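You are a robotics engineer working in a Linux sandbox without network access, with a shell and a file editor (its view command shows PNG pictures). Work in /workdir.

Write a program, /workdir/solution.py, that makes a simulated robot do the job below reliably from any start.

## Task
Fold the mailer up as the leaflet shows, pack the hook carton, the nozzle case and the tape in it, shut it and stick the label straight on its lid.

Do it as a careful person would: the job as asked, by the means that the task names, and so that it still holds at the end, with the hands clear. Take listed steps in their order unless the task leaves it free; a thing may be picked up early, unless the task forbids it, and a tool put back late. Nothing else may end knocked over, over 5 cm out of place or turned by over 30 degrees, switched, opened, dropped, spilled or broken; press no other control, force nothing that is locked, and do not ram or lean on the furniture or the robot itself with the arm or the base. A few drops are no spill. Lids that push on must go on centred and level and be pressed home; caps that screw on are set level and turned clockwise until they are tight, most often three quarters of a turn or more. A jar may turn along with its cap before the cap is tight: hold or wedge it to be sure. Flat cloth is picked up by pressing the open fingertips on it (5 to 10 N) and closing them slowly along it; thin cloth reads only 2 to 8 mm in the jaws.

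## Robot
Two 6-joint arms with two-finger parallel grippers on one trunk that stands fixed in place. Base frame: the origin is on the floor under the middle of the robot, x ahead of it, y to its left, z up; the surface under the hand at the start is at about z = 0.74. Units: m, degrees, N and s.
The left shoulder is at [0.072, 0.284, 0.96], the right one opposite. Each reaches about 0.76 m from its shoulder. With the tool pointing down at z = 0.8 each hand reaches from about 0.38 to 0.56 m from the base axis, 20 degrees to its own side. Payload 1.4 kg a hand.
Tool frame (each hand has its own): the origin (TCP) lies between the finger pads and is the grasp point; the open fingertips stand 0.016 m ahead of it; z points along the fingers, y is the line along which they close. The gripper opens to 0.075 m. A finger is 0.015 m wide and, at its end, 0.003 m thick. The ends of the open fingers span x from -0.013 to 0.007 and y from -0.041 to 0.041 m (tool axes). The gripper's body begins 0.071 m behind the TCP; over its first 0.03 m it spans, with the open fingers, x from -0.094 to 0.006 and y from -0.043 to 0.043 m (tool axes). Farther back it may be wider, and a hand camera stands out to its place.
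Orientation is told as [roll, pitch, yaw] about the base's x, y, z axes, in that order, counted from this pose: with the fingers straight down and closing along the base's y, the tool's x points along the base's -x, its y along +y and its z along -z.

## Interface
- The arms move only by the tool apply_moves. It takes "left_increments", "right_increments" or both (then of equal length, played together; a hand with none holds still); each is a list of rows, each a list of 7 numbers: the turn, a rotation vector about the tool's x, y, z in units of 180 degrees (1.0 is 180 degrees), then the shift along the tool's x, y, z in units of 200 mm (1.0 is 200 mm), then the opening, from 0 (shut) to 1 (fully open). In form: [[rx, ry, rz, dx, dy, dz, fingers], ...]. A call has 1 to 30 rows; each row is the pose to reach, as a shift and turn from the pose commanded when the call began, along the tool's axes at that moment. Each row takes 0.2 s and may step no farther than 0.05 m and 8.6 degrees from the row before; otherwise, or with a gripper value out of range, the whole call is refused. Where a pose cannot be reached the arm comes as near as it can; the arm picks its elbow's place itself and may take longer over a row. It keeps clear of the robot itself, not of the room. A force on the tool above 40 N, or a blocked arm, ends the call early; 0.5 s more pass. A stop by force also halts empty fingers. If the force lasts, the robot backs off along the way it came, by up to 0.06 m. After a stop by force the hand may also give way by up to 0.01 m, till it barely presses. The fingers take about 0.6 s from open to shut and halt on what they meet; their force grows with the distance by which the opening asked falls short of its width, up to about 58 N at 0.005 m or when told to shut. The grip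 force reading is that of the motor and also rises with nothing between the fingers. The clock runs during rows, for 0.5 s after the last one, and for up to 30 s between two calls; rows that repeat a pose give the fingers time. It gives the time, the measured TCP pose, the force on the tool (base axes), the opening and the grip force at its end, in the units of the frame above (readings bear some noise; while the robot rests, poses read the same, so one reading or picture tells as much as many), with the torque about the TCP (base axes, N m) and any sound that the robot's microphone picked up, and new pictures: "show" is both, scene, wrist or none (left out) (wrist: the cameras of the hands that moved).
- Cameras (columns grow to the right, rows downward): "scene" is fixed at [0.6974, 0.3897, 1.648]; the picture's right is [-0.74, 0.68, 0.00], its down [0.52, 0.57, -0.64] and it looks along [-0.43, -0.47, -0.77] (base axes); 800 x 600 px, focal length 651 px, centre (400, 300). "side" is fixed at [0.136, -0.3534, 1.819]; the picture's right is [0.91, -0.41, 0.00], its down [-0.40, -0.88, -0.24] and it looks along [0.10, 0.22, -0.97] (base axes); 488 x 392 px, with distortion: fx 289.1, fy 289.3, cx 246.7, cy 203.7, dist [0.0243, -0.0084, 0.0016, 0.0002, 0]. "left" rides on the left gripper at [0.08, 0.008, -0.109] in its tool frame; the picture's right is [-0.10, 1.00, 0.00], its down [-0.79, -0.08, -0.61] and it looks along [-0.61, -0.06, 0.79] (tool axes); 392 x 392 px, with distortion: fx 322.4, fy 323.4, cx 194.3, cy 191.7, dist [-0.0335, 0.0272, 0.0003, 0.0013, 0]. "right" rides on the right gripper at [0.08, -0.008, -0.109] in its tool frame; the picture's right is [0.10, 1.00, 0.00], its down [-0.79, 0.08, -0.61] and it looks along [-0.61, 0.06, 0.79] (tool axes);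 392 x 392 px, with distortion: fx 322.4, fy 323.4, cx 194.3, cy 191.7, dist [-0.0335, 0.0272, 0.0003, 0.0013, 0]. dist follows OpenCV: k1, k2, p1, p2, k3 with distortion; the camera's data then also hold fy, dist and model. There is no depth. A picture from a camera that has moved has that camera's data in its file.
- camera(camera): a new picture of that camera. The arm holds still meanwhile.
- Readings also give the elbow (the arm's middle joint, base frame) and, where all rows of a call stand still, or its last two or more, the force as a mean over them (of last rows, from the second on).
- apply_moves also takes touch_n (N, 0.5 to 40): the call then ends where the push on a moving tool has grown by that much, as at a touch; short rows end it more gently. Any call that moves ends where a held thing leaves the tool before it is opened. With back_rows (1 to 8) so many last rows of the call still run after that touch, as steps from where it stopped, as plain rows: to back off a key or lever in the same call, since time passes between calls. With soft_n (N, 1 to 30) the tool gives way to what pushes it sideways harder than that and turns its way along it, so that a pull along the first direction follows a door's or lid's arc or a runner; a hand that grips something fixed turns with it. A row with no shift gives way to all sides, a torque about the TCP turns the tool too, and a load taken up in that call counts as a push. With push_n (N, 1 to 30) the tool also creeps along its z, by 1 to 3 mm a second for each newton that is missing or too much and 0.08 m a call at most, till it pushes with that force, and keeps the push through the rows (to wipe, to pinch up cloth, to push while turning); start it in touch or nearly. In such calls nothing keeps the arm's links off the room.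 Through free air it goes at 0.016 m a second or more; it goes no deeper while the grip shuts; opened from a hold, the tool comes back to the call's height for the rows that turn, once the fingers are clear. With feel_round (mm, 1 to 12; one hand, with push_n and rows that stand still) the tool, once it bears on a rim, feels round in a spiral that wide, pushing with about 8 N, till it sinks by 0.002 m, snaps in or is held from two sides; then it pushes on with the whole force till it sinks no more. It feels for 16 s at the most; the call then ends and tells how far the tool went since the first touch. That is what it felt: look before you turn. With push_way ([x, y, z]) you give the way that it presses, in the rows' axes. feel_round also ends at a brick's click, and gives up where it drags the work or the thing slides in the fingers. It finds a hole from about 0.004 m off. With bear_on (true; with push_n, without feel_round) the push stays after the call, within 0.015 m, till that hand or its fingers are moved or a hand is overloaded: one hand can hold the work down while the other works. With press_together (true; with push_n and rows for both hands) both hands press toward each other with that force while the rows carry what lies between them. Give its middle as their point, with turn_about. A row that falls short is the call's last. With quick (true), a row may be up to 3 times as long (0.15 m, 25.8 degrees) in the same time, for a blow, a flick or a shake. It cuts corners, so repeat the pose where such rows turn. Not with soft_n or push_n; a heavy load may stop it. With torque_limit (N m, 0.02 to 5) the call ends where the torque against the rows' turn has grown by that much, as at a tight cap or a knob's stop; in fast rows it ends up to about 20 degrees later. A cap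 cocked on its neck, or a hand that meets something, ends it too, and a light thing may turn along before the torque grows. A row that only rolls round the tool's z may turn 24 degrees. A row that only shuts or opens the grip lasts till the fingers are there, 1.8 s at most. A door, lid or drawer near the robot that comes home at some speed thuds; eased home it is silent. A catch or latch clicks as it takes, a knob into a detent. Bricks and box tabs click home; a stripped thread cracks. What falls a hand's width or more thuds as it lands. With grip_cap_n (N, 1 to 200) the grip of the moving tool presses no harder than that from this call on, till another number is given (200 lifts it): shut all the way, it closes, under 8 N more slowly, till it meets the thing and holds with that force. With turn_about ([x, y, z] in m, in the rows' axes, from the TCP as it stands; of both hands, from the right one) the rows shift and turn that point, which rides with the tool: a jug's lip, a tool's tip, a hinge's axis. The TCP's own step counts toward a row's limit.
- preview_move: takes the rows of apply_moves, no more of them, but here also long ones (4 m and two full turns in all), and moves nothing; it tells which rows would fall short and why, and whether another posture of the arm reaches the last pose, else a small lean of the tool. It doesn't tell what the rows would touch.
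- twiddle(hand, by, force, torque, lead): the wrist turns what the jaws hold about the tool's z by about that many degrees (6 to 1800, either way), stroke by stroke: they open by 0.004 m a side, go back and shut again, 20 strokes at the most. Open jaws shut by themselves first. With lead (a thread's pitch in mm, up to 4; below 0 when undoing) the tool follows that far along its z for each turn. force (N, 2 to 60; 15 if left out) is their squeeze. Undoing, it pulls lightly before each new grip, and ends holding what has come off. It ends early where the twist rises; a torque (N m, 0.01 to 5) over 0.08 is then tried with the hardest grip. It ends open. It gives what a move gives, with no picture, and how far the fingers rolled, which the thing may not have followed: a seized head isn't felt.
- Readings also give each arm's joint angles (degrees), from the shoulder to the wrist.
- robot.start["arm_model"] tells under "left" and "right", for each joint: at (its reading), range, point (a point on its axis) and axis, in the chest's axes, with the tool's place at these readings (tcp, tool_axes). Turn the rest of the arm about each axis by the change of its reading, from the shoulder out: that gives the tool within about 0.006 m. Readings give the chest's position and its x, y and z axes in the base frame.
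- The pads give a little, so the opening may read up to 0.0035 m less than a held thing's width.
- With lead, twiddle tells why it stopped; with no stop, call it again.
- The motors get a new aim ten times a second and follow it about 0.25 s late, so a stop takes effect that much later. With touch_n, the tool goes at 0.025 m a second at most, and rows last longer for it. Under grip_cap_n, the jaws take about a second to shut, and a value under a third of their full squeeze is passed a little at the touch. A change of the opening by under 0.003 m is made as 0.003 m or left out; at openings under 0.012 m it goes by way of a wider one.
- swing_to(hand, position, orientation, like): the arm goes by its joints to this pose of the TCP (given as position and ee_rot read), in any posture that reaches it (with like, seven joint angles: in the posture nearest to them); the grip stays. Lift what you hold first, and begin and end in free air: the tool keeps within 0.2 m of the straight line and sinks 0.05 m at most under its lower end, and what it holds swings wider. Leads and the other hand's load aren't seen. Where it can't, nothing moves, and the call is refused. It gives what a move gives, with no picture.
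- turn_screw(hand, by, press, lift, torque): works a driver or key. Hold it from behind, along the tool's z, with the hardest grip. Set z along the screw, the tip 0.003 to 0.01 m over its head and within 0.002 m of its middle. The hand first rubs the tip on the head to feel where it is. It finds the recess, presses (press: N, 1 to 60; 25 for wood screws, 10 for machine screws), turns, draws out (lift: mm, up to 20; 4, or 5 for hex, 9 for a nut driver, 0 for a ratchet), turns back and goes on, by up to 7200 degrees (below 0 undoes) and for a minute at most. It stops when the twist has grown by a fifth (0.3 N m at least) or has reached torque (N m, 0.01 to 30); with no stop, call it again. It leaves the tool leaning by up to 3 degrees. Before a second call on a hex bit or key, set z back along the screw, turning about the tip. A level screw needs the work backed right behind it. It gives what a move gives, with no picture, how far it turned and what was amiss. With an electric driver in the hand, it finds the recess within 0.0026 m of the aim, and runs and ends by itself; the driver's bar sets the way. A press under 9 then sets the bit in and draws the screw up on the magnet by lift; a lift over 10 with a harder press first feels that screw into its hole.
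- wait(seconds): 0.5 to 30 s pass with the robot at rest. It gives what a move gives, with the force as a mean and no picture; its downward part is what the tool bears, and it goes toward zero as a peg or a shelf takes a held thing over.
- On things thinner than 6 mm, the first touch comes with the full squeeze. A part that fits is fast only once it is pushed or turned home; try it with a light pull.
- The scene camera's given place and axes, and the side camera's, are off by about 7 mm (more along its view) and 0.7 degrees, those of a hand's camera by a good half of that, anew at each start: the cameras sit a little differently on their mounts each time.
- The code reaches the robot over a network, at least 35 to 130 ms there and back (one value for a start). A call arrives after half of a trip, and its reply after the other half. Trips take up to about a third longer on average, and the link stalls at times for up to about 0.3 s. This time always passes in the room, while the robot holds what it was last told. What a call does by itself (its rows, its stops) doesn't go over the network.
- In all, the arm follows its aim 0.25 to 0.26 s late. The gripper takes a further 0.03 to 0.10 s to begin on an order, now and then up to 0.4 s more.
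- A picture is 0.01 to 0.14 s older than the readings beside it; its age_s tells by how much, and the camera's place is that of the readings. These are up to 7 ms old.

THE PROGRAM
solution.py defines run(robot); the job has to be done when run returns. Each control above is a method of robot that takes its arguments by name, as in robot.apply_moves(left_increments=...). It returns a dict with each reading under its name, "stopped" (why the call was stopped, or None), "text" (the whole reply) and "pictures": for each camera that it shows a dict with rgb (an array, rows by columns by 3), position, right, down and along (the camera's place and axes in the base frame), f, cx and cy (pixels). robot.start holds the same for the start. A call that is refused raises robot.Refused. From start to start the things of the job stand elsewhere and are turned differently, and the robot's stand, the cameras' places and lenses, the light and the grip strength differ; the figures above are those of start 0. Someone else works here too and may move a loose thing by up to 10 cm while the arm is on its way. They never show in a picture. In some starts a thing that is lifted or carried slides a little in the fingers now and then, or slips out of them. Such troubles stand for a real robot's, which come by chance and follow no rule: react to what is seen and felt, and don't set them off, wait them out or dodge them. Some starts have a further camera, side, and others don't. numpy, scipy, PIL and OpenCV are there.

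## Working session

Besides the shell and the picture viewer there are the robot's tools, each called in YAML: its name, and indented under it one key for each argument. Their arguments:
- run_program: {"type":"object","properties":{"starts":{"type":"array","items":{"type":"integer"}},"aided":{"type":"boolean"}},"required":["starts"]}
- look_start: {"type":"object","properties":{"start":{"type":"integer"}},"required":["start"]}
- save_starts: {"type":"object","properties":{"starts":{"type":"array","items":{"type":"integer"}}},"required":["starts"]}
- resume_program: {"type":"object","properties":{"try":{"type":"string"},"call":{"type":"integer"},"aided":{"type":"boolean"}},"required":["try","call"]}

Start 0 reads:
t: 0.0
left_position: [0.2722, -0.0256, 0.9567]
left_ee_rot: [-0.4, 0.0, -0.1]
left_ft_force: [-0.4, -0.1, -0.8]
left_wrist_torque: [-0.02, 0.01, -0.01]
left_opening: 0.075
left_grip_force: 0.0
left_joint angles: [51.7, 32.4, 0.0, 68.1, 79.2, 89.7, 51.6]
left_elbow: [0.1601, 0.1729, 1.1831]
right_position: [0.3126, -0.3867, 0.9884]
right_ee_rot: [-0.2, -0.1, 0.1]
right_ft_force: [-0.4, -0.6, -0.2]
right_wrist_torque: [-0.03, 0.0, 0.01]
right_opening: 0.075
right_grip_force: 0.1
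right_joint angles: [-16.2, 7.9, 0.0, 94.3, 77.7, 90.2, -16.3]
right_elbow: [0.114, -0.316, 1.2219]
chest position: [0.0001, 0.0001, 0.9601]
chest axes: [[1.0, 0.0, 0.0], [0.0, 1.0, 0.0], [0.0, 0.0, 1.0]]
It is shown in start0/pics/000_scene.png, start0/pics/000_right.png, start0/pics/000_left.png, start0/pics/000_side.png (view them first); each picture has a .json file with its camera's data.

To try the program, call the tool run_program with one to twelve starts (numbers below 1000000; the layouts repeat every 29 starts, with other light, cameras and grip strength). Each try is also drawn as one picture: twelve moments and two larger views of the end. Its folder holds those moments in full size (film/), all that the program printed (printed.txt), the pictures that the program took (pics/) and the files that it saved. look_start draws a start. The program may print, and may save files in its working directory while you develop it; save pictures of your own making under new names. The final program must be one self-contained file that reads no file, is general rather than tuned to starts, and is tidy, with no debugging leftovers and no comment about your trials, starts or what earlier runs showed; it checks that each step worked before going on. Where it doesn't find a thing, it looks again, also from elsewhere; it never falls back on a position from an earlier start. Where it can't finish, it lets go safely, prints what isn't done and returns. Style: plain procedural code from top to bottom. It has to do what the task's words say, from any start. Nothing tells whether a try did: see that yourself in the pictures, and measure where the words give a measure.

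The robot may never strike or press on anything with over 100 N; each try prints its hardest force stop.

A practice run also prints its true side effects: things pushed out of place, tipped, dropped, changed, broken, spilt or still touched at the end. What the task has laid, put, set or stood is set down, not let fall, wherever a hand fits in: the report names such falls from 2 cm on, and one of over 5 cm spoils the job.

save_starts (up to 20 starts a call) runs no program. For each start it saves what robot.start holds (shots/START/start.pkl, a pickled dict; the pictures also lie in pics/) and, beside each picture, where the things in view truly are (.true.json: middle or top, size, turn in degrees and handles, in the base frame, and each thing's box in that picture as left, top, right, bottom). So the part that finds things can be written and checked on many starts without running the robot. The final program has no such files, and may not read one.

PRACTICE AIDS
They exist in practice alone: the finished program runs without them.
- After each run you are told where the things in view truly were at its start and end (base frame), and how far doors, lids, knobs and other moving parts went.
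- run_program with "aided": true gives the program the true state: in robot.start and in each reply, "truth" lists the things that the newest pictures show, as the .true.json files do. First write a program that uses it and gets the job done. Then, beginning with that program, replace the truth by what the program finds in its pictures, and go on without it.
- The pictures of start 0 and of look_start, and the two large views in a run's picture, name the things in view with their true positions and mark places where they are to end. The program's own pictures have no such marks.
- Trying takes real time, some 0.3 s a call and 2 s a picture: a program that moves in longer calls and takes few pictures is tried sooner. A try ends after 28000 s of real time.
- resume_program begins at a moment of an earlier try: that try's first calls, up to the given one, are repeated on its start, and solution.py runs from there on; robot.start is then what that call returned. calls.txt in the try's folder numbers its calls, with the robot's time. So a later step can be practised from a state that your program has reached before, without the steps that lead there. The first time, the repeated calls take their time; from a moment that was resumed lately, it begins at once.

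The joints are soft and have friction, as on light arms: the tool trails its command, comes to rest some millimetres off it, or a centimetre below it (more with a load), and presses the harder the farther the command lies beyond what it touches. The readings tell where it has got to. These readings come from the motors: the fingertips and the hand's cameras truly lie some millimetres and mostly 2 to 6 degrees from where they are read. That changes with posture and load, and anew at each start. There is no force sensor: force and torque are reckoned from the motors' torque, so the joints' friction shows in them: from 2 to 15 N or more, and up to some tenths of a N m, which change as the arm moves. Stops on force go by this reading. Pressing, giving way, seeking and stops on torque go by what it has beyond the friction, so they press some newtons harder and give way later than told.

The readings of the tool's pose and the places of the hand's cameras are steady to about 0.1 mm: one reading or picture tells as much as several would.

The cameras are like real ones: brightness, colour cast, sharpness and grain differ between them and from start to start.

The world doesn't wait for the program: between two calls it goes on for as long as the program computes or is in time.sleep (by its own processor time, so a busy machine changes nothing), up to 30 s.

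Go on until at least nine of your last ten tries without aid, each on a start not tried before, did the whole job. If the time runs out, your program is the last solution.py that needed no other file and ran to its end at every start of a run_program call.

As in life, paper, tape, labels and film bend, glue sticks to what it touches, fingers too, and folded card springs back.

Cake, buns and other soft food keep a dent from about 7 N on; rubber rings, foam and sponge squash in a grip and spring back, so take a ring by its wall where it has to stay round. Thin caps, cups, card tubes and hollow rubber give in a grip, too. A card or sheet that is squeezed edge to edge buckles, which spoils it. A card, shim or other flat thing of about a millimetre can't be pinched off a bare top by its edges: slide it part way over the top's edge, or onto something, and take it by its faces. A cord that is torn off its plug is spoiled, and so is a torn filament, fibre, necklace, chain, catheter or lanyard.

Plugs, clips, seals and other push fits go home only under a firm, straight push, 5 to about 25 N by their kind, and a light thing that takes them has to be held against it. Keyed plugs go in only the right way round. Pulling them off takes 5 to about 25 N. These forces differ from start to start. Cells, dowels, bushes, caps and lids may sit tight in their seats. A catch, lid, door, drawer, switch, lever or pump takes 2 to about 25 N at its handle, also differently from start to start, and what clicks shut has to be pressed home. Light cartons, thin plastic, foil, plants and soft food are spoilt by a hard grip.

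```bash
cd /workdir; ls -laR . | head -60; nproc; free -g; python3 -V; python3 -c "import cv2, scipy, numpy; print(cv2.__version__, scipy.__version__, numpy.__version__)"
```

```text
.:
total 16
drwxr-xr-x  4 agent agent 4096 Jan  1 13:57 .
drwxr-xr-x 22 root  root  4096 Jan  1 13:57 ..
drwxr-xr-x  2 agent agent 4096 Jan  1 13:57 pics
drwxr-xr-x  3 agent agent 4096 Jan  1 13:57 start0

./pics:
total 8
drwxr-xr-x 2 agent agent 4096 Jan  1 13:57 .
drwxr-xr-x 4 agent agent 4096 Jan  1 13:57 ..

./start0:
total 12
drwxr-xr-x 3 agent agent 4096 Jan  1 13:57 .
drwxr-xr-x 4 agent agent 4096 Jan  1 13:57 ..
drwxr-xr-x 2 agent agent 4096 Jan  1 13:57 pics

./start0/pics:
total 1404
drwxr-xr-x 2 agent agent   4096 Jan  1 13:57 .
drwxr-xr-x 3 agent agent   4096 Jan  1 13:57 ..
-rw-r--r-- 1 agent agent    278 Jan  1  1970 000_left.json
-rw-r--r-- 1 agent agent 198758 Jan  1  1970 000_left.png
-rw-r--r-- 1 agent agent    275 Jan  1  1970 000_right.json
-rw-r--r-- 1 agent agent 191057 Jan  1  1970 000_right.png
-rw-r--r-- 1 agent agent    196 Jan  1  1970 000_scene.json
-rw-r--r-- 1 agent agent 727407 Jan  1  1970 000_scene.png
-rw-r--r-- 1 agent agent    273 Jan  1  1970 000_side.json
-rw-r--r-- 1 agent agent 287243 Jan  1  1970 000_side.png
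2
               total        used        free      shared  buff/cache   available
Mem:               3           0           3           0           0           3
Swap:              0           0           0
Python 3.13.15
4.12.0 1.16.1 2.3.5
```

View /workdir/start0/pics/000_scene.png

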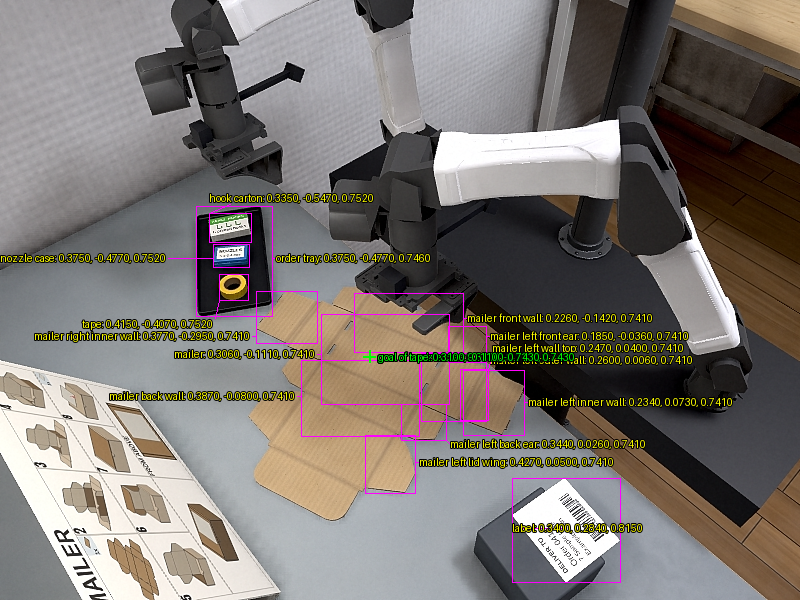

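View /workdir/start0/pics/000_right.png

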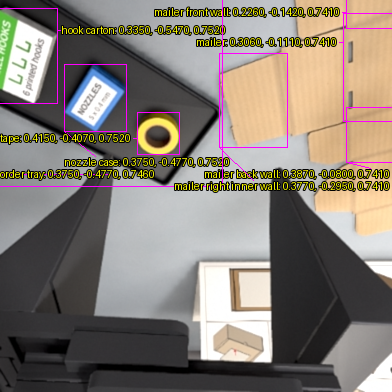

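View /workdir/start0/pics/000_left.png

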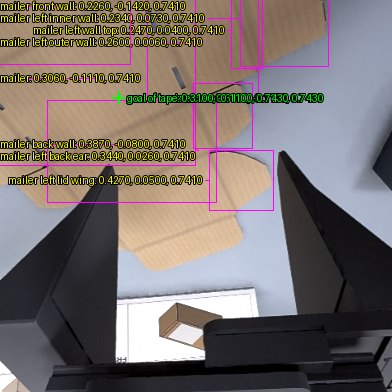

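View /workdir/start0/pics/000_side.png

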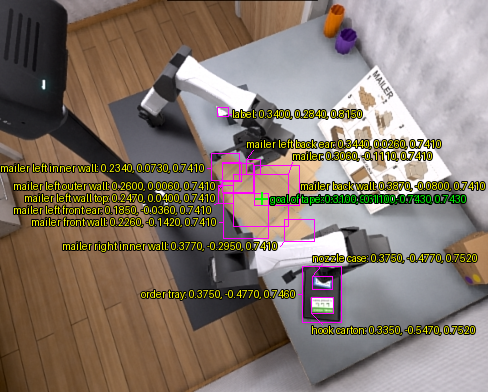

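save_starts:
  starts: [0,1,2,3,4,5,6,7,8,9,10,11,12,13,14,15,16,17,18,19]

```text
shots/0: start.pkl, pics/000_scene.true.json, pics/000_right.true.json, pics/000_left.true.json, pics/000_side.true.json
shots/1: start.pkl, pics/000_scene.true.json, pics/000_right.true.json, pics/000_left.true.json, pics/000_side.true.json
shots/2: start.pkl, pics/000_scene.true.json, pics/000_right.true.json, pics/000_left.true.json, pics/000_side.true.json
shots/3: start.pkl, pics/000_scene.true.json, pics/000_right.true.json, pics/000_left.true.json, pics/000_side.true.json
shots/4: start.pkl, pics/000_scene.true.json, pics/000_right.true.json, pics/000_left.true.json, pics/000_side.true.json
shots/5: start.pkl, pics/000_scene.true.json, pics/000_right.true.json, pics/000_left.true.json, pics/000_side.true.json
shots/6: start.pkl, pics/000_scene.true.json, pics/000_right.true.json, pics/000_left.true.json, pics/000_side.true.json
shots/7: start.pkl, pics/000_scene.true.json, pics/000_right.true.json, pics/000_left.true.json, pics/000_side.true.json
shots/8: start.pkl, pics/000_scene.true.json, pics/000_right.true.json, pics/000_left.true.json, pics/000_side.true.json
shots/9: start.pkl, pics/000_scene.true.json, pics/000_right.true.json, pics/000_left.true.json, pics/000_side.true.json
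shots/10: start.pkl, pics/000_scene.true.json, pics/000_right.true.json, pics/000_left.true.json, pics/000_side.true.json
shots/11: start.pkl, pics/000_scene.true.json, pics/000_right.true.json, pics/000_left.true.json, pics/000_side.true.json
shots/12: start.pkl, pics/000_scene.true.json, pics/000_right.true.json, pics/000_left.true.json, pics/000_side.true.json
shots/13: start.pkl, pics/000_scene.true.json, pics/000_right.true.json, pics/000_left.true.json, pics/000_side.true.json
shots/14: start.pkl, pics/000_scene.true.json, pics/000_right.true.json, pics/000_left.true.json, pics/000_side.true.json
shots/15: start.pkl, pics/000_scene.true.json, pics/000_right.true.json, pics/000_left.true.json, pics/000_side.true.json
shots/16: start.pkl, pics/000_scene.true.json, pics/000_right.true.json, pics/000_left.true.json, pics/000_side.true.json
shots/17: start.pkl, pics/000_scene.true.json, pics/000_right.true.json, pics/000_left.true.json, pics/000_side.true.json
shots/18: start.pkl, pics/000_scene.true.json, pics/000_right.true.json, pics/000_left.true.json, pics/000_side.true.json
shots/19: start.pkl, pics/000_scene.true.json, pics/000_right.true.json, pics/000_left.true.json, pics/000_side.true.json
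```

```bash
cd /workdir; cat start0/pics/*.json; ls shots/0 shots/0/pics; cat shots/0/pics/*scene*.true.json
```

```text
{"position": [0.1924, -0.0175, 1.0656], "right": [0.0986, 0.9952, -0.0054], "down": [0.7865, -0.0746, 0.613], "along": [0.6096, -0.0647, -0.7901], "f": 322.4, "cx": 194.3, "cy": 191.7, "fy": 323.4, "dist": [-0.0335, 0.0272, 0.0003, 0.0013, 0], "model": "radial", "age_s": 0.093}{"position": [0.231, -0.3943, 1.0976], "right": [-0.1005, 0.9949, -0.003], "down": [0.785, 0.0811, 0.6142], "along": [0.6113, 0.0593, -0.7892], "f": 322.4, "cx": 194.3, "cy": 191.7, "fy": 323.4, "dist": [-0.0335, 0.0272, 0.0003, 0.0013, 0], "model": "radial", "age_s": 0.097}{"position": [0.6974, 0.3897, 1.648], "right": [-0.7375, 0.6754, 0.0], "down": [0.5192, 0.5669, -0.6396], "along": [-0.432, -0.4717, -0.7687], "f": 651.4, "cx": 400.0, "cy": 300.0, "age_s": 0.096}{"position": [0.136, -0.3534, 1.819], "right": [0.9119, -0.4105, 0.0], "down": [-0.398, -0.8842, -0.2445], "along": [0.1004, 0.223, -0.9696], "f": 289.1, "cx": 246.7, "cy": 203.7, "fy": 289.3, "dist": [0.0243, -0.0084, 0.0016, 0.0002, 0], "model": "radial", "age_s": 0.089}shots/0:
pics
start.pkl

shots/0/pics:
000_left.json
000_left.png
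000_left.true.json
000_right.json
000_right.png
000_right.true.json
000_scene.json
000_scene.png
000_scene.true.json
000_side.json
000_side.png
000_side.true.json
{"time_s": 0.0, "things": [{"name": "mailer", "centre": [0.306, -0.111, 0.741], "size": [0.186, 0.108, 0.003], "yaw": -69.0, "tilt": 0, "foot_top_z": [0.74, 0.743], "box": [321, 314, 449, 404]}, {"name": "hook carton", "centre": [0.335, -0.547, 0.752], "size": [0.075, 0.048, 0.016], "yaw": 154.0, "tilt": 0, "foot_top_z": [0.744, 0.76], "box": [209, 213, 251, 242]}, {"name": "mailer inside", "top": [0.31, -0.11, 0.743], "size": [0.142, 0.081], "yaw": -69.0}, {"name": "nozzle case", "centre": [0.375, -0.477, 0.752], "size": [0.062, 0.04, 0.016], "yaw": 144.0, "tilt": 0, "foot_top_z": [0.744, 0.76], "box": [213, 244, 249, 267]}, {"name": "tape", "centre": [0.415, -0.407, 0.752], "size": [0.049, 0.049, 0.016], "yaw": -30.0, "tilt": 0, "foot_top_z": [0.744, 0.76], "box": [219, 274, 248, 300]}, {"name": "label", "centre": [0.34, 0.284, 0.815], "size": [0.1, 0.091, 0.0], "yaw": -98.0, "tilt": 0, "foot_top_z": [0.814, 0.816], "box": [512, 478, 620, 582]}, {"name": "mailer left outer wall", "centre": [0.26, 0.006, 0.741], "moves": "turns", "axis": [0.93, 0.36, 0.0], "pivot": [0.272, -0.024, 0.741], "now": -0.0, "shut_open": [90.0, 0.0], "box": [421, 353, 486, 421]}, {"name": "mailer left wall top", "centre": [0.247, 0.04, 0.741], "moves": "turns", "axis": [0.93, 0.36, 0.0], "pivot": [0.248, 0.036, 0.741], "now": 0.0, "shut_open": [90.0, 0.0], "box": [460, 369, 488, 420]}, {"name": "mailer left back ear", "centre": [0.344, 0.026, 0.741], "handles": [[0.334, 0.041, 0.741]], "moves": "turns", "axis": [0.93, 0.36, 0.0], "pivot": [0.355, 0.004, 0.741], "now": 0.0, "shut_open": [90.0, 0.0], "box": [401, 404, 446, 440]}, {"name":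 "mailer left front ear", "centre": [0.185, -0.036, 0.741], "handles": [[0.182, -0.018, 0.741]], "moves": "turns", "axis": [0.93, 0.36, 0.0], "pivot": [0.192, -0.059, 0.741], "now": -0.0, "shut_open": [90.0, 0.0], "box": [448, 326, 486, 362]}, {"name": "mailer left inner wall", "centre": [0.234, 0.073, 0.741], "handles": [[0.226, 0.095, 0.741]], "moves": "turns", "axis": [0.93, 0.36, 0.0], "pivot": [0.246, 0.043, 0.741], "now": 0.0, "shut_open": [90.0, 0.0], "box": [463, 370, 524, 435]}, {"name": "mailer back wall", "centre": [0.387, -0.08, 0.741], "moves": "turns", "axis": [0.36, -0.93, 0.0], "pivot": [0.356, -0.092, 0.741], "now": -0.0, "shut_open": [90.0, 0.0], "box": [301, 360, 419, 436]}, {"name": "mailer front wall", "centre": [0.226, -0.142, 0.741], "moves": "turns", "axis": [-0.36, 0.93, 0.0], "pivot": [0.256, -0.131, 0.741], "now": 0.0, "shut_open": [90.0, 0.0], "box": [354, 293, 463, 352]}, {"name": "mailer left lid wing", "centre": [0.427, 0.05, 0.741], "handles": [[0.428, 0.076, 0.741]], "moves": "turns", "axis": [0.93, 0.36, 0.0], "pivot": [0.434, 0.027, 0.741], "now": 0.0, "shut_open": [90.0, 0.0], "box": [365, 435, 415, 493]}, {"name": "order tray", "centre": [0.375, -0.477, 0.746], "size": [0.13, 0.26, 0.012], "yaw": 150.0, "tilt": 0, "foot_top_z": [0.74, 0.752], "box": [196, 206, 272, 316]}, {"name": "mailer right inner wall", "centre": [0.377, -0.295, 0.741], "handles": [[0.386, -0.317, 0.741]], "moves": "turns", "axis": [-0.93, -0.36, 0.0], "pivot": [0.366, -0.265, 0.741], "now": 0.0, "shut_open": [90.0, 0.0], "box": [256, 291, 317, 343]}]}
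```

save_starts:
  starts: [20,21,22,23,24,25,26,27,28]

```text
shots/20: start.pkl, pics/000_scene.true.json, pics/000_right.true.json, pics/000_left.true.json, pics/000_side.true.json
shots/21: start.pkl, pics/000_scene.true.json, pics/000_right.true.json, pics/000_left.true.json, pics/000_side.true.json
shots/22: start.pkl, pics/000_scene.true.json, pics/000_right.true.json, pics/000_left.true.json, pics/000_side.true.json
shots/23: start.pkl, pics/000_scene.true.json, pics/000_right.true.json, pics/000_left.true.json, pics/000_side.true.json
shots/24: start.pkl, pics/000_scene.true.json, pics/000_right.true.json, pics/000_left.true.json, pics/000_side.true.json
shots/25: start.pkl, pics/000_scene.true.json, pics/000_right.true.json, pics/000_left.true.json, pics/000_side.true.json
shots/26: start.pkl, pics/000_scene.true.json, pics/000_right.true.json, pics/000_left.true.json, pics/000_side.true.json
shots/27: start.pkl, pics/000_scene.true.json, pics/000_right.true.json, pics/000_left.true.json, pics/000_side.true.json
shots/28: start.pkl, pics/000_scene.true.json, pics/000_right.true.json, pics/000_left.true.json, pics/000_side.true.json
```

```bash
cd /workdir; mkdir -p v; python3 -c "
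import pickle, numpy as np, cv2
s=pickle.load(open('shots/0/start.pkl','rb'))
for k,v in s.items():
    if k!='pictures': print(k, v)
for k,v in s['pictures'].items(): print(k, {a:(b if a!='rgb' else b.shape) for a,b in v.items()})
im=cv2.imread('shots/0/pics/000_scene.png')
cv2.imwrite('v/a.png', cv2.resize(im[180:600,0:640],None,fx=2.2,fy=2.2,interpolation=cv2.INTER_CUBIC))
"
```

```text
stopped None
text t: 0.0
left_position: [0.2722, -0.0256, 0.9567]
left_ee_rot: [-0.4, 0.0, -0.1]
left_ft_force: [-0.4, -0.1, -0.8]
left_wrist_torque: [-0.02, 0.01, -0.01]
left_opening: 0.075
left_grip_force: 0.0
left_joint angles: [51.7, 32.4, 0.0, 68.1, 79.2, 89.7, 51.6]
left_elbow: [0.1601, 0.1729, 1.1831]
right_position: [0.3126, -0.3867, 0.9884]
right_ee_rot: [-0.2, -0.1, 0.1]
right_ft_force: [-0.4, -0.6, -0.2]
right_wrist_torque: [-0.03, 0.0, 0.01]
right_opening: 0.075
right_grip_force: 0.1
right_joint angles: [-16.2, 7.9, 0.0, 94.3, 77.7, 90.2, -16.3]
right_elbow: [0.114, -0.316, 1.2219]
chest position: [0.0001, 0.0001, 0.9601]
chest axes: [[1.0, 0.0, 0.0], [0.0, 1.0, 0.0], [0.0, 0.0, 1.0]]
t 0.0
left_position [0.2722, -0.0256, 0.9567]
left_ee_rot [-0.4, 0.0, -0.1]
left_ft_force [-0.4, -0.1, -0.8]
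left_wrist_torque [-0.02, 0.01, -0.01]
left_opening 0.075
left_grip_force 0.0
left_joint angles [51.7, 32.4, 0.0, 68.1, 79.2, 89.7, 51.6]
left_elbow [0.1601, 0.1729, 1.1831]
right_position [0.3126, -0.3867, 0.9884]
right_ee_rot [-0.2, -0.1, 0.1]
right_ft_force [-0.4, -0.6, -0.2]
right_wrist_torque [-0.03, 0.0, 0.01]
right_opening 0.075
right_grip_force 0.1
right_joint angles [-16.2, 7.9, 0.0, 94.3, 77.7, 90.2, -16.3]
right_elbow [0.114, -0.316, 1.2219]
chest position [0.0001, 0.0001, 0.9601]
chest axes [[1.0, 0.0, 0.0], [0.0, 1.0, 0.0], [0.0, 0.0, 1.0]]
arm_model {'left': {'at': [51.72, 32.41, 0.0, 68.12, 79.22, 89.75, 51.62], 'range': [[-148.0, 173.0], [-88.0, 118.0], [0.0, 0.0], [2.0, 175.0], [-88.0, 88.0], [2.0, 178.0], [-118.0, 118.0]], 'point': [[0.06, 0.3, -0.0409], [0.0724, 0.2843, 0.0], [0.0724, 0.2843, 0.0], [0.16, 0.1732, 0.2229], [0.3161, -0.0245, 0.2371], [0.3408, -0.0557, 0.1633], [0.3163, -0.0249, 0.1278]], 'axis': [[0.0, 0.0, -1.0], [0.785, 0.6196, 0.0], [0.0, 0.0, 0.0], [0.785, 0.6196, 0.0], [0.785, 0.6196, 0.0], [0.6196, -0.7849, 0.0044], [0.0008, 0.0062, 1.0]], 'slides': [False, False, False, False, False, False, False], 'tcp': [0.2722, -0.0256, -0.0032], 'tool_axes': [[-1.0, 0.0017, 0.0008], [0.0017, 1.0, -0.0062], [-0.0008, -0.0062, -1.0]]}, 'right': {'at': [-16.15, 7.88, 0.0, 94.25, 77.73, 90.16, -16.28], 'range': [[-148.0, 173.0], [-88.0, 118.0], [0.0, 0.0], [2.0, 175.0], [-88.0, 88.0], [2.0, 178.0], [-118.0, 118.0]], 'point': [[0.06, -0.3, -0.0409], [0.0792, -0.3055, 0.0], [0.0792, -0.3055, 0.0], [0.114, -0.3156, 0.2615], [0.3562, -0.3857, 0.2687], [0.3943, -0.3968, 0.1948], [0.3564, -0.3859, 0.1594]], 'axis': [[0.0, 0.0, 1.0], [0.2782, 0.9605, 0.0], [0.0, 0.0, 0.0], [0.2782, 0.9605, 0.0], [0.2782, 0.9605, 0.0], [-0.9605, 0.2782, -0.0024], [0.0016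, -0.0033, -1.0]], 'slides': [False, False, False, False, False, False, False], 'tcp': [0.3126, -0.3865, 0.0283], 'tool_axes': [[-1.0, -0.0023, -0.0015], [-0.0023, 1.0, -0.0033], [0.0016, -0.0033, -1.0]]}}
scene {'position': array([0.6974, 0.3897, 1.648 ]), 'right': array([-0.7375,  0.6754,  0.    ]), 'down': array([ 0.5192,  0.5669, -0.6396]), 'along': array([-0.432 , -0.4717, -0.7687]), 'f': 651.4, 'cx': 400.0, 'cy': 300.0, 'age_s': 0.096, 'rgb': (600, 800, 3)}
right {'position': array([ 0.231 , -0.3943,  1.0976]), 'right': array([-0.1005,  0.9949, -0.003 ]), 'down': array([0.785 , 0.0811, 0.6142]), 'along': array([ 0.6113,  0.0593, -0.7892]), 'f': 322.4, 'cx': 194.3, 'cy': 191.7, 'fy': 323.4, 'dist': array([-0.0335,  0.0272,  0.0003,  0.0013,  0.    ]), 'model': 'radial', 'age_s': 0.097, 'rgb': (392, 392, 3)}
left {'position': array([ 0.1924, -0.0175,  1.0656]), 'right': array([ 0.0986,  0.9952, -0.0054]), 'down': array([ 0.7865, -0.0746,  0.613 ]), 'along': array([ 0.6096, -0.0647, -0.7901]), 'f': 322.4, 'cx': 194.3, 'cy': 191.7, 'fy': 323.4, 'dist': array([-0.0335,  0.0272,  0.0003,  0.0013,  0.    ]), 'model': 'radial', 'age_s': 0.093, 'rgb': (392, 392, 3)}
side {'position': array([ 0.136 , -0.3534,  1.819 ]), 'right': array([ 0.9119, -0.4105,  0.    ]), 'down': array([-0.398 , -0.8842, -0.2445]), 'along': array([ 0.1004,  0.223 , -0.9696]), 'f': 289.1, 'cx': 246.7, 'cy': 203.7, 'fy': 289.3, 'dist': array([ 0.0243, -0.0084,  0.0016,  0.0002,  0.    ]), 'model': 'radial', 'age_s': 0.089, 'rgb': (392, 488, 3)}
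```

View /workdir/v/a.png

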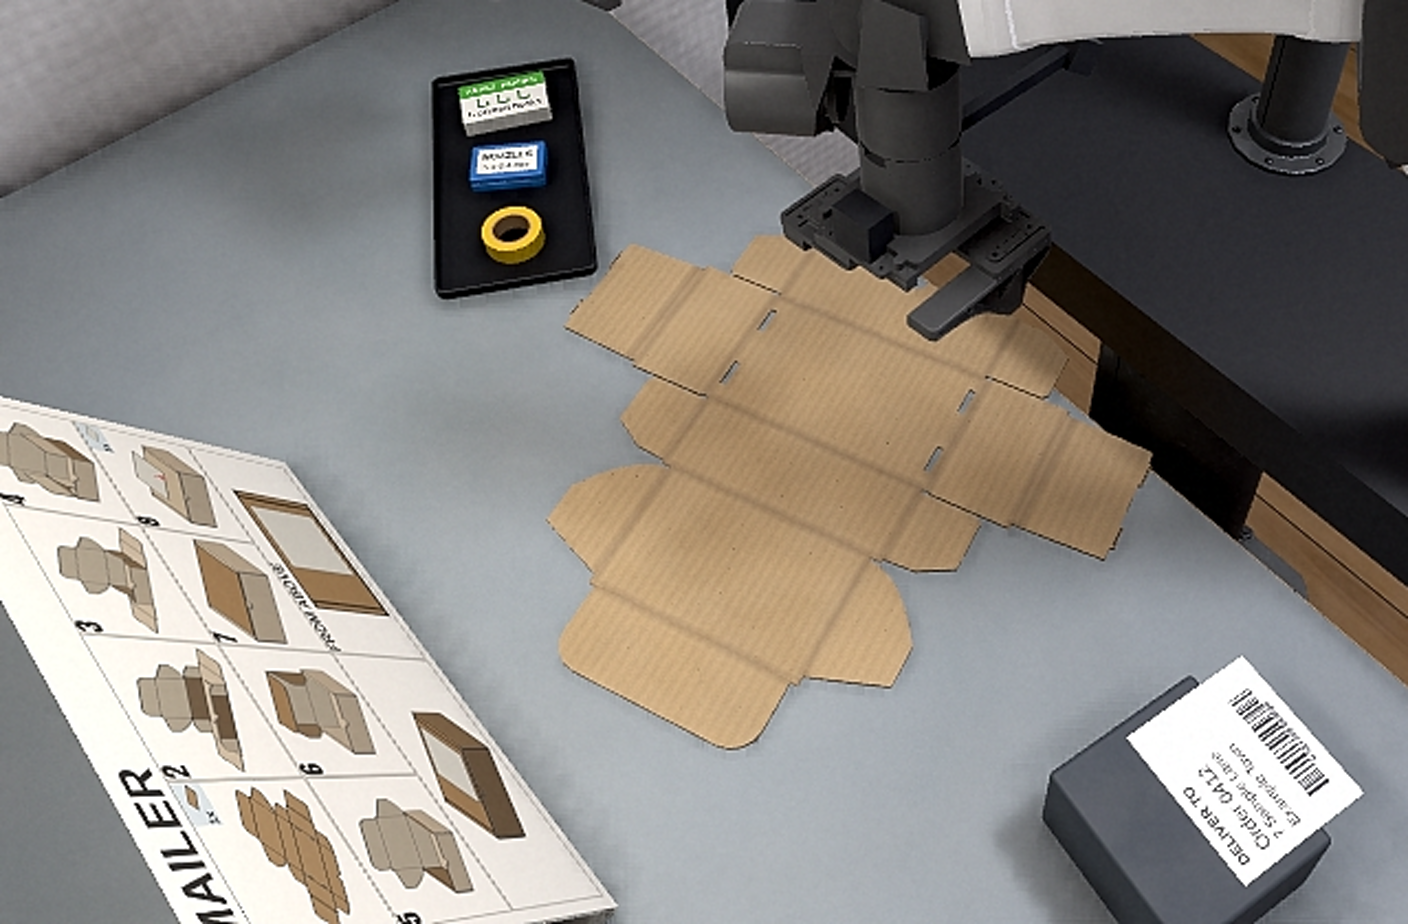

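```bash
cd /workdir; python3 -c "
import cv2, numpy as np, json, glob
for k,(a,b) in enumerate([(0,9),(9,18),(18,27)]):
    ims=[cv2.resize(cv2.imread(f'shots/{i}/pics/000_scene.png'),(640,480),interpolation=cv2.INTER_AREA) for i in range(a,b)]
    for i,im in zip(range(a,b),ims): cv2.putText(im,str(i),(5,25),0,1,(0,0,255),2)
    cv2.imwrite(f'v/m{k}.png',np.vstack([np.hstack(ims[r*3:r*3+3]) for r in range(3)]))
for i in range(29):
    T={}
    for f in glob.glob(f'shots/{i}/pics/*.true.json'):
        for t in json.load(open(f))['things']: T[t['name']]=t
    print(i, *[f\"{n[:5]} {T[n]['centre']} {T[n]['yaw']}\" for n in ['mailer','label','order tray'] if n in T], T['mailer']['size'], T['label']['size'])
    print('     ', *[f\"{n[:5]} {T[n]['centre'][:2]} {T[n]['yaw']} {T[n]['size']}\" for n in ['hook carton','nozzle case','tape'] if n in T])
    if i==0: names=set()
    names|=set(T)
print(names)
"
```

```text
0 maile [0.306, -0.111, 0.741] -69.0 label [0.34, 0.284, 0.815] -98.0 order [0.375, -0.477, 0.746] 150.0 [0.186, 0.108, 0.003] [0.1, 0.091, 0.0]
      hook  [0.335, -0.547] 154.0 [0.075, 0.048, 0.016] nozzl [0.375, -0.477] 144.0 [0.062, 0.04, 0.016] tape [0.415, -0.407] -30.0 [0.049, 0.049, 0.016]
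1 maile [0.438, -0.13, 0.741] -101.0 label [0.423, 0.315, 0.815] -117.0 [0.186, 0.108, 0.003] [0.1, 0.091, 0.0]
      hook  [0.455, -0.489] 142.0 [0.075, 0.048, 0.016] nozzl [0.508, -0.429] 132.0 [0.062, 0.04, 0.016] tape [0.562, -0.37] -42.0 [0.049, 0.049, 0.016]
2 maile [0.318, -0.106, 0.741] -92.0 label [0.363, 0.265, 0.815] -107.0 [0.186, 0.108, 0.003] [0.1, 0.091, 0.0]
      hook  [0.529, -0.415] -64.0 [0.075, 0.048, 0.016] nozzl [0.455, -0.446] -74.0 [0.062, 0.04, 0.016] tape [0.381, -0.476] 112.0 [0.049, 0.049, 0.016]
3 maile [0.383, 0.001, 0.741] -93.0 label [0.387, 0.372, 0.815] -120.0 order [0.489, -0.391, 0.746] -175.0 [0.186, 0.108, 0.003] [0.1, 0.091, 0.0]
      hook  [0.496, -0.471] -171.0 [0.075, 0.048, 0.016] nozzl [0.489, -0.391] 179.0 [0.062, 0.04, 0.016] tape [0.483, -0.311] 5.0 [0.049, 0.049, 0.016]
4 maile [0.266, -0.078, 0.741] -96.0 label [0.286, 0.362, 0.815] -79.0 [0.186, 0.108, 0.003] [0.1, 0.091, 0.0]
      hook  [0.383, -0.309] -15.0 [0.075, 0.048, 0.016] nozzl [0.358, -0.385] -25.0 [0.062, 0.04, 0.016] tape [0.332, -0.46] 161.0 [0.049, 0.049, 0.016]
5 maile [0.355, 0.024, 0.741] -77.0 label [0.369, 0.402, 0.815] -99.0 order [0.422, -0.354, 0.746] -20.0 [0.186, 0.108, 0.003] [0.1, 0.091, 0.0]
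      hook  [0.449, -0.279] -16.0 [0.075, 0.048, 0.016] nozzl [0.422, -0.354] -26.0 [0.062, 0.04, 0.016] tape [0.394, -0.429] 160.0 [0.049, 0.049, 0.016]
6 maile [0.318, 0.0, 0.741] -71.0 label [0.386, 0.368, 0.815] -116.0 order [0.383, -0.327, 0.746] -106.0 [0.186, 0.108, 0.003] [0.1, 0.091, 0.0]
      hook  [0.46, -0.349] -102.0 [0.075, 0.048, 0.016] nozzl [0.383, -0.327] -112.0 [0.062, 0.04, 0.016] tape [0.306, -0.305] 74.0 [0.049, 0.049, 0.016]
7 maile [0.407, -0.069, 0.741] -59.0 label [0.419, 0.359, 0.815] -86.0 [0.186, 0.108, 0.003] [0.1, 0.091, 0.0]
      hook  [0.518, -0.391] 102.0 [0.075, 0.048, 0.016] nozzl [0.597, -0.38] 92.0 [0.062, 0.04, 0.016] tape [0.676, -0.368] -82.0 [0.049, 0.049, 0.016]
8 maile [0.373, -0.129, 0.741] -108.0 label [0.407, 0.303, 0.815] -76.0 [0.186, 0.108, 0.003] [0.1, 0.091, 0.0]
      hook  [0.55, -0.492] -124.0 [0.075, 0.048, 0.016] nozzl [0.487, -0.443] -134.0 [0.062, 0.04, 0.016] tape [0.424, -0.394] 52.0 [0.049, 0.049, 0.016]
9 maile [0.456, -0.051, 0.741] -86.0 label [0.523, 0.37, 0.815] -92.0 [0.186, 0.108, 0.003] [0.1, 0.091, 0.0]
      hook  [0.54, -0.325] 17.0 [0.075, 0.048, 0.016] nozzl [0.559, -0.403] 7.0 [0.062, 0.04, 0.016] tape [0.578, -0.481] -167.0 [0.049, 0.049, 0.016]
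10 maile [0.43, -0.177, 0.741] -101.0 label [0.461, 0.259, 0.815] -101.0 [0.186, 0.108, 0.003] [0.1, 0.091, 0.0]
      hook  [0.544, -0.429] 69.0 [0.075, 0.048, 0.016] nozzl [0.616, -0.463] 59.0 [0.062, 0.04, 0.016] tape [0.688, -0.497] -115.0 [0.049, 0.049, 0.016]
11 maile [0.293, 0.022, 0.741] -94.0 label [0.305, 0.425, 0.815] -92.0 [0.186, 0.108, 0.003] [0.1, 0.091, 0.0]
      hook  [0.491, -0.251] -42.0 [0.075, 0.048, 0.016] nozzl [0.433, -0.307] -52.0 [0.062, 0.04, 0.016] tape [0.376, -0.363] 134.0 [0.049, 0.049, 0.016]
12 maile [0.263, -0.085, 0.741] -113.0 label [0.334, 0.3, 0.815] -65.0 [0.186, 0.108, 0.003] [0.1, 0.091, 0.0]
      hook  [0.274, -0.362] -14.0 [0.075, 0.048, 0.016] nozzl [0.249, -0.438] -24.0 [0.062, 0.04, 0.016] tape [0.223, -0.513] 162.0 [0.049, 0.049, 0.016]
13 maile [0.357, -0.136, 0.741] -105.0 label [0.415, 0.241, 0.815] -89.0 [0.186, 0.108, 0.003] [0.1, 0.091, 0.0]
      hook  [0.55, -0.423] -78.0 [0.075, 0.048, 0.016] nozzl [0.47, -0.435] -88.0 [0.062, 0.04, 0.016] tape [0.391, -0.446] 98.0 [0.049, 0.049, 0.016]
14 maile [0.421, 0.048, 0.741] -89.0 label [0.444, 0.428, 0.815] -87.0 [0.186, 0.108, 0.003] [0.1, 0.091, 0.0]
      hook  [0.571, -0.367] -148.0 [0.075, 0.048, 0.016] nozzl [0.534, -0.296] -158.0 [0.062, 0.04, 0.016] tape [0.496, -0.226] 28.0 [0.049, 0.049, 0.016]
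15 maile [0.354, -0.126, 0.741] -102.0 label [0.442, 0.261, 0.815] -93.0 [0.186, 0.108, 0.003] [0.1, 0.091, 0.0]
      hook  [0.456, -0.382] 104.0 [0.075, 0.048, 0.016] nozzl [0.535, -0.368] 94.0 [0.062, 0.04, 0.016] tape [0.614, -0.354] -80.0 [0.049, 0.049, 0.016]
16 maile [0.472, 0.001, 0.741] -95.0 label [0.538, 0.352, 0.815] -83.0 order [0.498, -0.363, 0.746] -3.0 [0.186, 0.108, 0.003] [0.1, 0.091, 0.0]
      hook  [0.502, -0.283] 1.0 [0.075, 0.048, 0.016] nozzl [0.498, -0.363] -9.0 [0.062, 0.04, 0.016] tape [0.494, -0.443] 177.0 [0.049, 0.049, 0.016]
17 maile [0.383, 0.092, 0.741] -96.0 label [0.444, 0.465, 0.815] -111.0 order [0.397, -0.285, 0.746] 35.0 [0.186, 0.108, 0.003] [0.1, 0.091, 0.0]
      hook  [0.351, -0.219] 39.0 [0.075, 0.048, 0.016] nozzl [0.397, -0.285] 29.0 [0.062, 0.04, 0.016] tape [0.443, -0.351] -145.0 [0.049, 0.049, 0.016]
18 maile [0.365, 0.036, 0.741] -95.0 label [0.45, 0.412, 0.815] -84.0 order [0.447, -0.304, 0.746] 95.0 [0.186, 0.108, 0.003] [0.1, 0.091, 0.0]
      hook  [0.368, -0.311] 99.0 [0.075, 0.048, 0.016] nozzl [0.447, -0.304] 89.0 [0.062, 0.04, 0.016] tape [0.527, -0.296] -85.0 [0.049, 0.049, 0.016]
19 maile [0.329, 0.043, 0.741] -76.0 label [0.382, 0.388, 0.815] -98.0 [0.186, 0.108, 0.003] [0.1, 0.091, 0.0]
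      hook  [0.501, -0.29] -64.0 [0.075, 0.048, 0.016] nozzl [0.427, -0.32] -74.0 [0.062, 0.04, 0.016] tape [0.353, -0.35] 112.0 [0.049, 0.049, 0.016]
20 maile [0.327, -0.063, 0.741] -77.0 label [0.33, 0.31, 0.815] -101.0 order [0.36, -0.393, 0.746] -95.0 [0.186, 0.108, 0.003] [0.1, 0.091, 0.0]
      hook  [0.44, -0.4] -91.0 [0.075, 0.048, 0.016] nozzl [0.36, -0.393] -101.0 [0.062, 0.04, 0.016] tape [0.281, -0.386] 85.0 [0.049, 0.049, 0.016]
21 maile [0.261, -0.104, 0.741] -90.0 label [0.331, 0.307, 0.815] -122.0 order [0.364, -0.388, 0.746] 114.0 [0.186, 0.108, 0.003] [0.1, 0.091, 0.0]
      hook  [0.291, -0.421] 118.0 [0.075, 0.048, 0.016] nozzl [0.364, -0.388] 108.0 [0.062, 0.04, 0.016] tape [0.437, -0.356] -66.0 [0.049, 0.049, 0.016]
22 maile [0.434, 0.074, 0.741] -85.0 label [0.414, 0.471, 0.815] -95.0 [0.186, 0.108, 0.003] [0.1, 0.091, 0.0]
      hook  [0.64, -0.217] -39.0 [0.075, 0.048, 0.016] nozzl [0.585, -0.275] -49.0 [0.062, 0.04, 0.016] tape [0.53, -0.333] 137.0 [0.049, 0.049, 0.016]
23 maile [0.306, 0.07, 0.741] -89.0 label [0.335, 0.407, 0.815] -71.0 [0.186, 0.108, 0.003] [0.1, 0.091, 0.0]
      hook  [0.439, -0.322] 88.0 [0.075, 0.048, 0.016] nozzl [0.518, -0.33] 78.0 [0.062, 0.04, 0.016] tape [0.598, -0.338] -96.0 [0.049, 0.049, 0.016]
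24 maile [0.354, -0.053, 0.741] -110.0 label [0.428, 0.386, 0.815] -114.0 order [0.42, -0.382, 0.746] 93.0 [0.186, 0.108, 0.003] [0.1, 0.091, 0.0]
      hook  [0.34, -0.386] 97.0 [0.075, 0.048, 0.016] nozzl [0.42, -0.382] 87.0 [0.062, 0.04, 0.016] tape [0.5, -0.378] -87.0 [0.049, 0.049, 0.016]
25 maile [0.3, -0.016, 0.741] -96.0 label [0.37, 0.38, 0.815] -97.0 [0.186, 0.108, 0.003] [0.1, 0.091, 0.0]
      hook  [0.365, -0.471] -153.0 [0.075, 0.048, 0.016] nozzl [0.334, -0.398] -163.0 [0.062, 0.04, 0.016] tape [0.302, -0.324] 23.0 [0.049, 0.049, 0.016]
26 maile [0.412, 0.009, 0.741] -106.0 label [0.461, 0.378, 0.815] -75.0 order [0.477, -0.347, 0.746] 44.0 [0.186, 0.108, 0.003] [0.1, 0.091, 0.0]
      hook  [0.422, -0.289] 48.0 [0.075, 0.048, 0.016] nozzl [0.477, -0.347] 38.0 [0.062, 0.04, 0.016] tape [0.533, -0.404] -136.0 [0.049, 0.049, 0.016]
27 maile [0.309, -0.046, 0.741] -94.0 label [0.332, 0.389, 0.815] -97.0 [0.186, 0.108, 0.003] [0.1, 0.091, 0.0]
      hook  [0.555, -0.405] -151.0 [0.075, 0.048, 0.016] nozzl [0.522, -0.332] -161.0 [0.062, 0.04, 0.016] tape [0.488, -0.259] 25.0 [0.049, 0.049, 0.016]
28 maile [0.33, 0.002, 0.741] -86.0 label [0.349, 0.374, 0.815] -88.0 [0.186, 0.108, 0.003] [0.1, 0.091, 0.0]
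      hook  [0.574, -0.285] -83.0 [0.075, 0.048, 0.016] nozzl [0.494, -0.289] -93.0 [0.062, 0.04, 0.016] tape [0.414, -0.293] 93.0 [0.049, 0.049, 0.016]
{'tape', 'label feeder', 'label', 'mailer', 'mailer left inner wall', 'mailer right inner wall', 'mailer right lid wing', 'mailer left lid wing', 'mailer right wall top', 'mailer right front ear', 'mailer right outer wall', 'mailer left back ear', 'mailer left wall top', 'nozzle case', 'mailer inside', 'mailer left front ear', 'hook carton', 'mailer front wall', 'order tray', 'mailer back wall', 'mailer right back ear', 'mailer lid', 'mailer left outer wall'}
```

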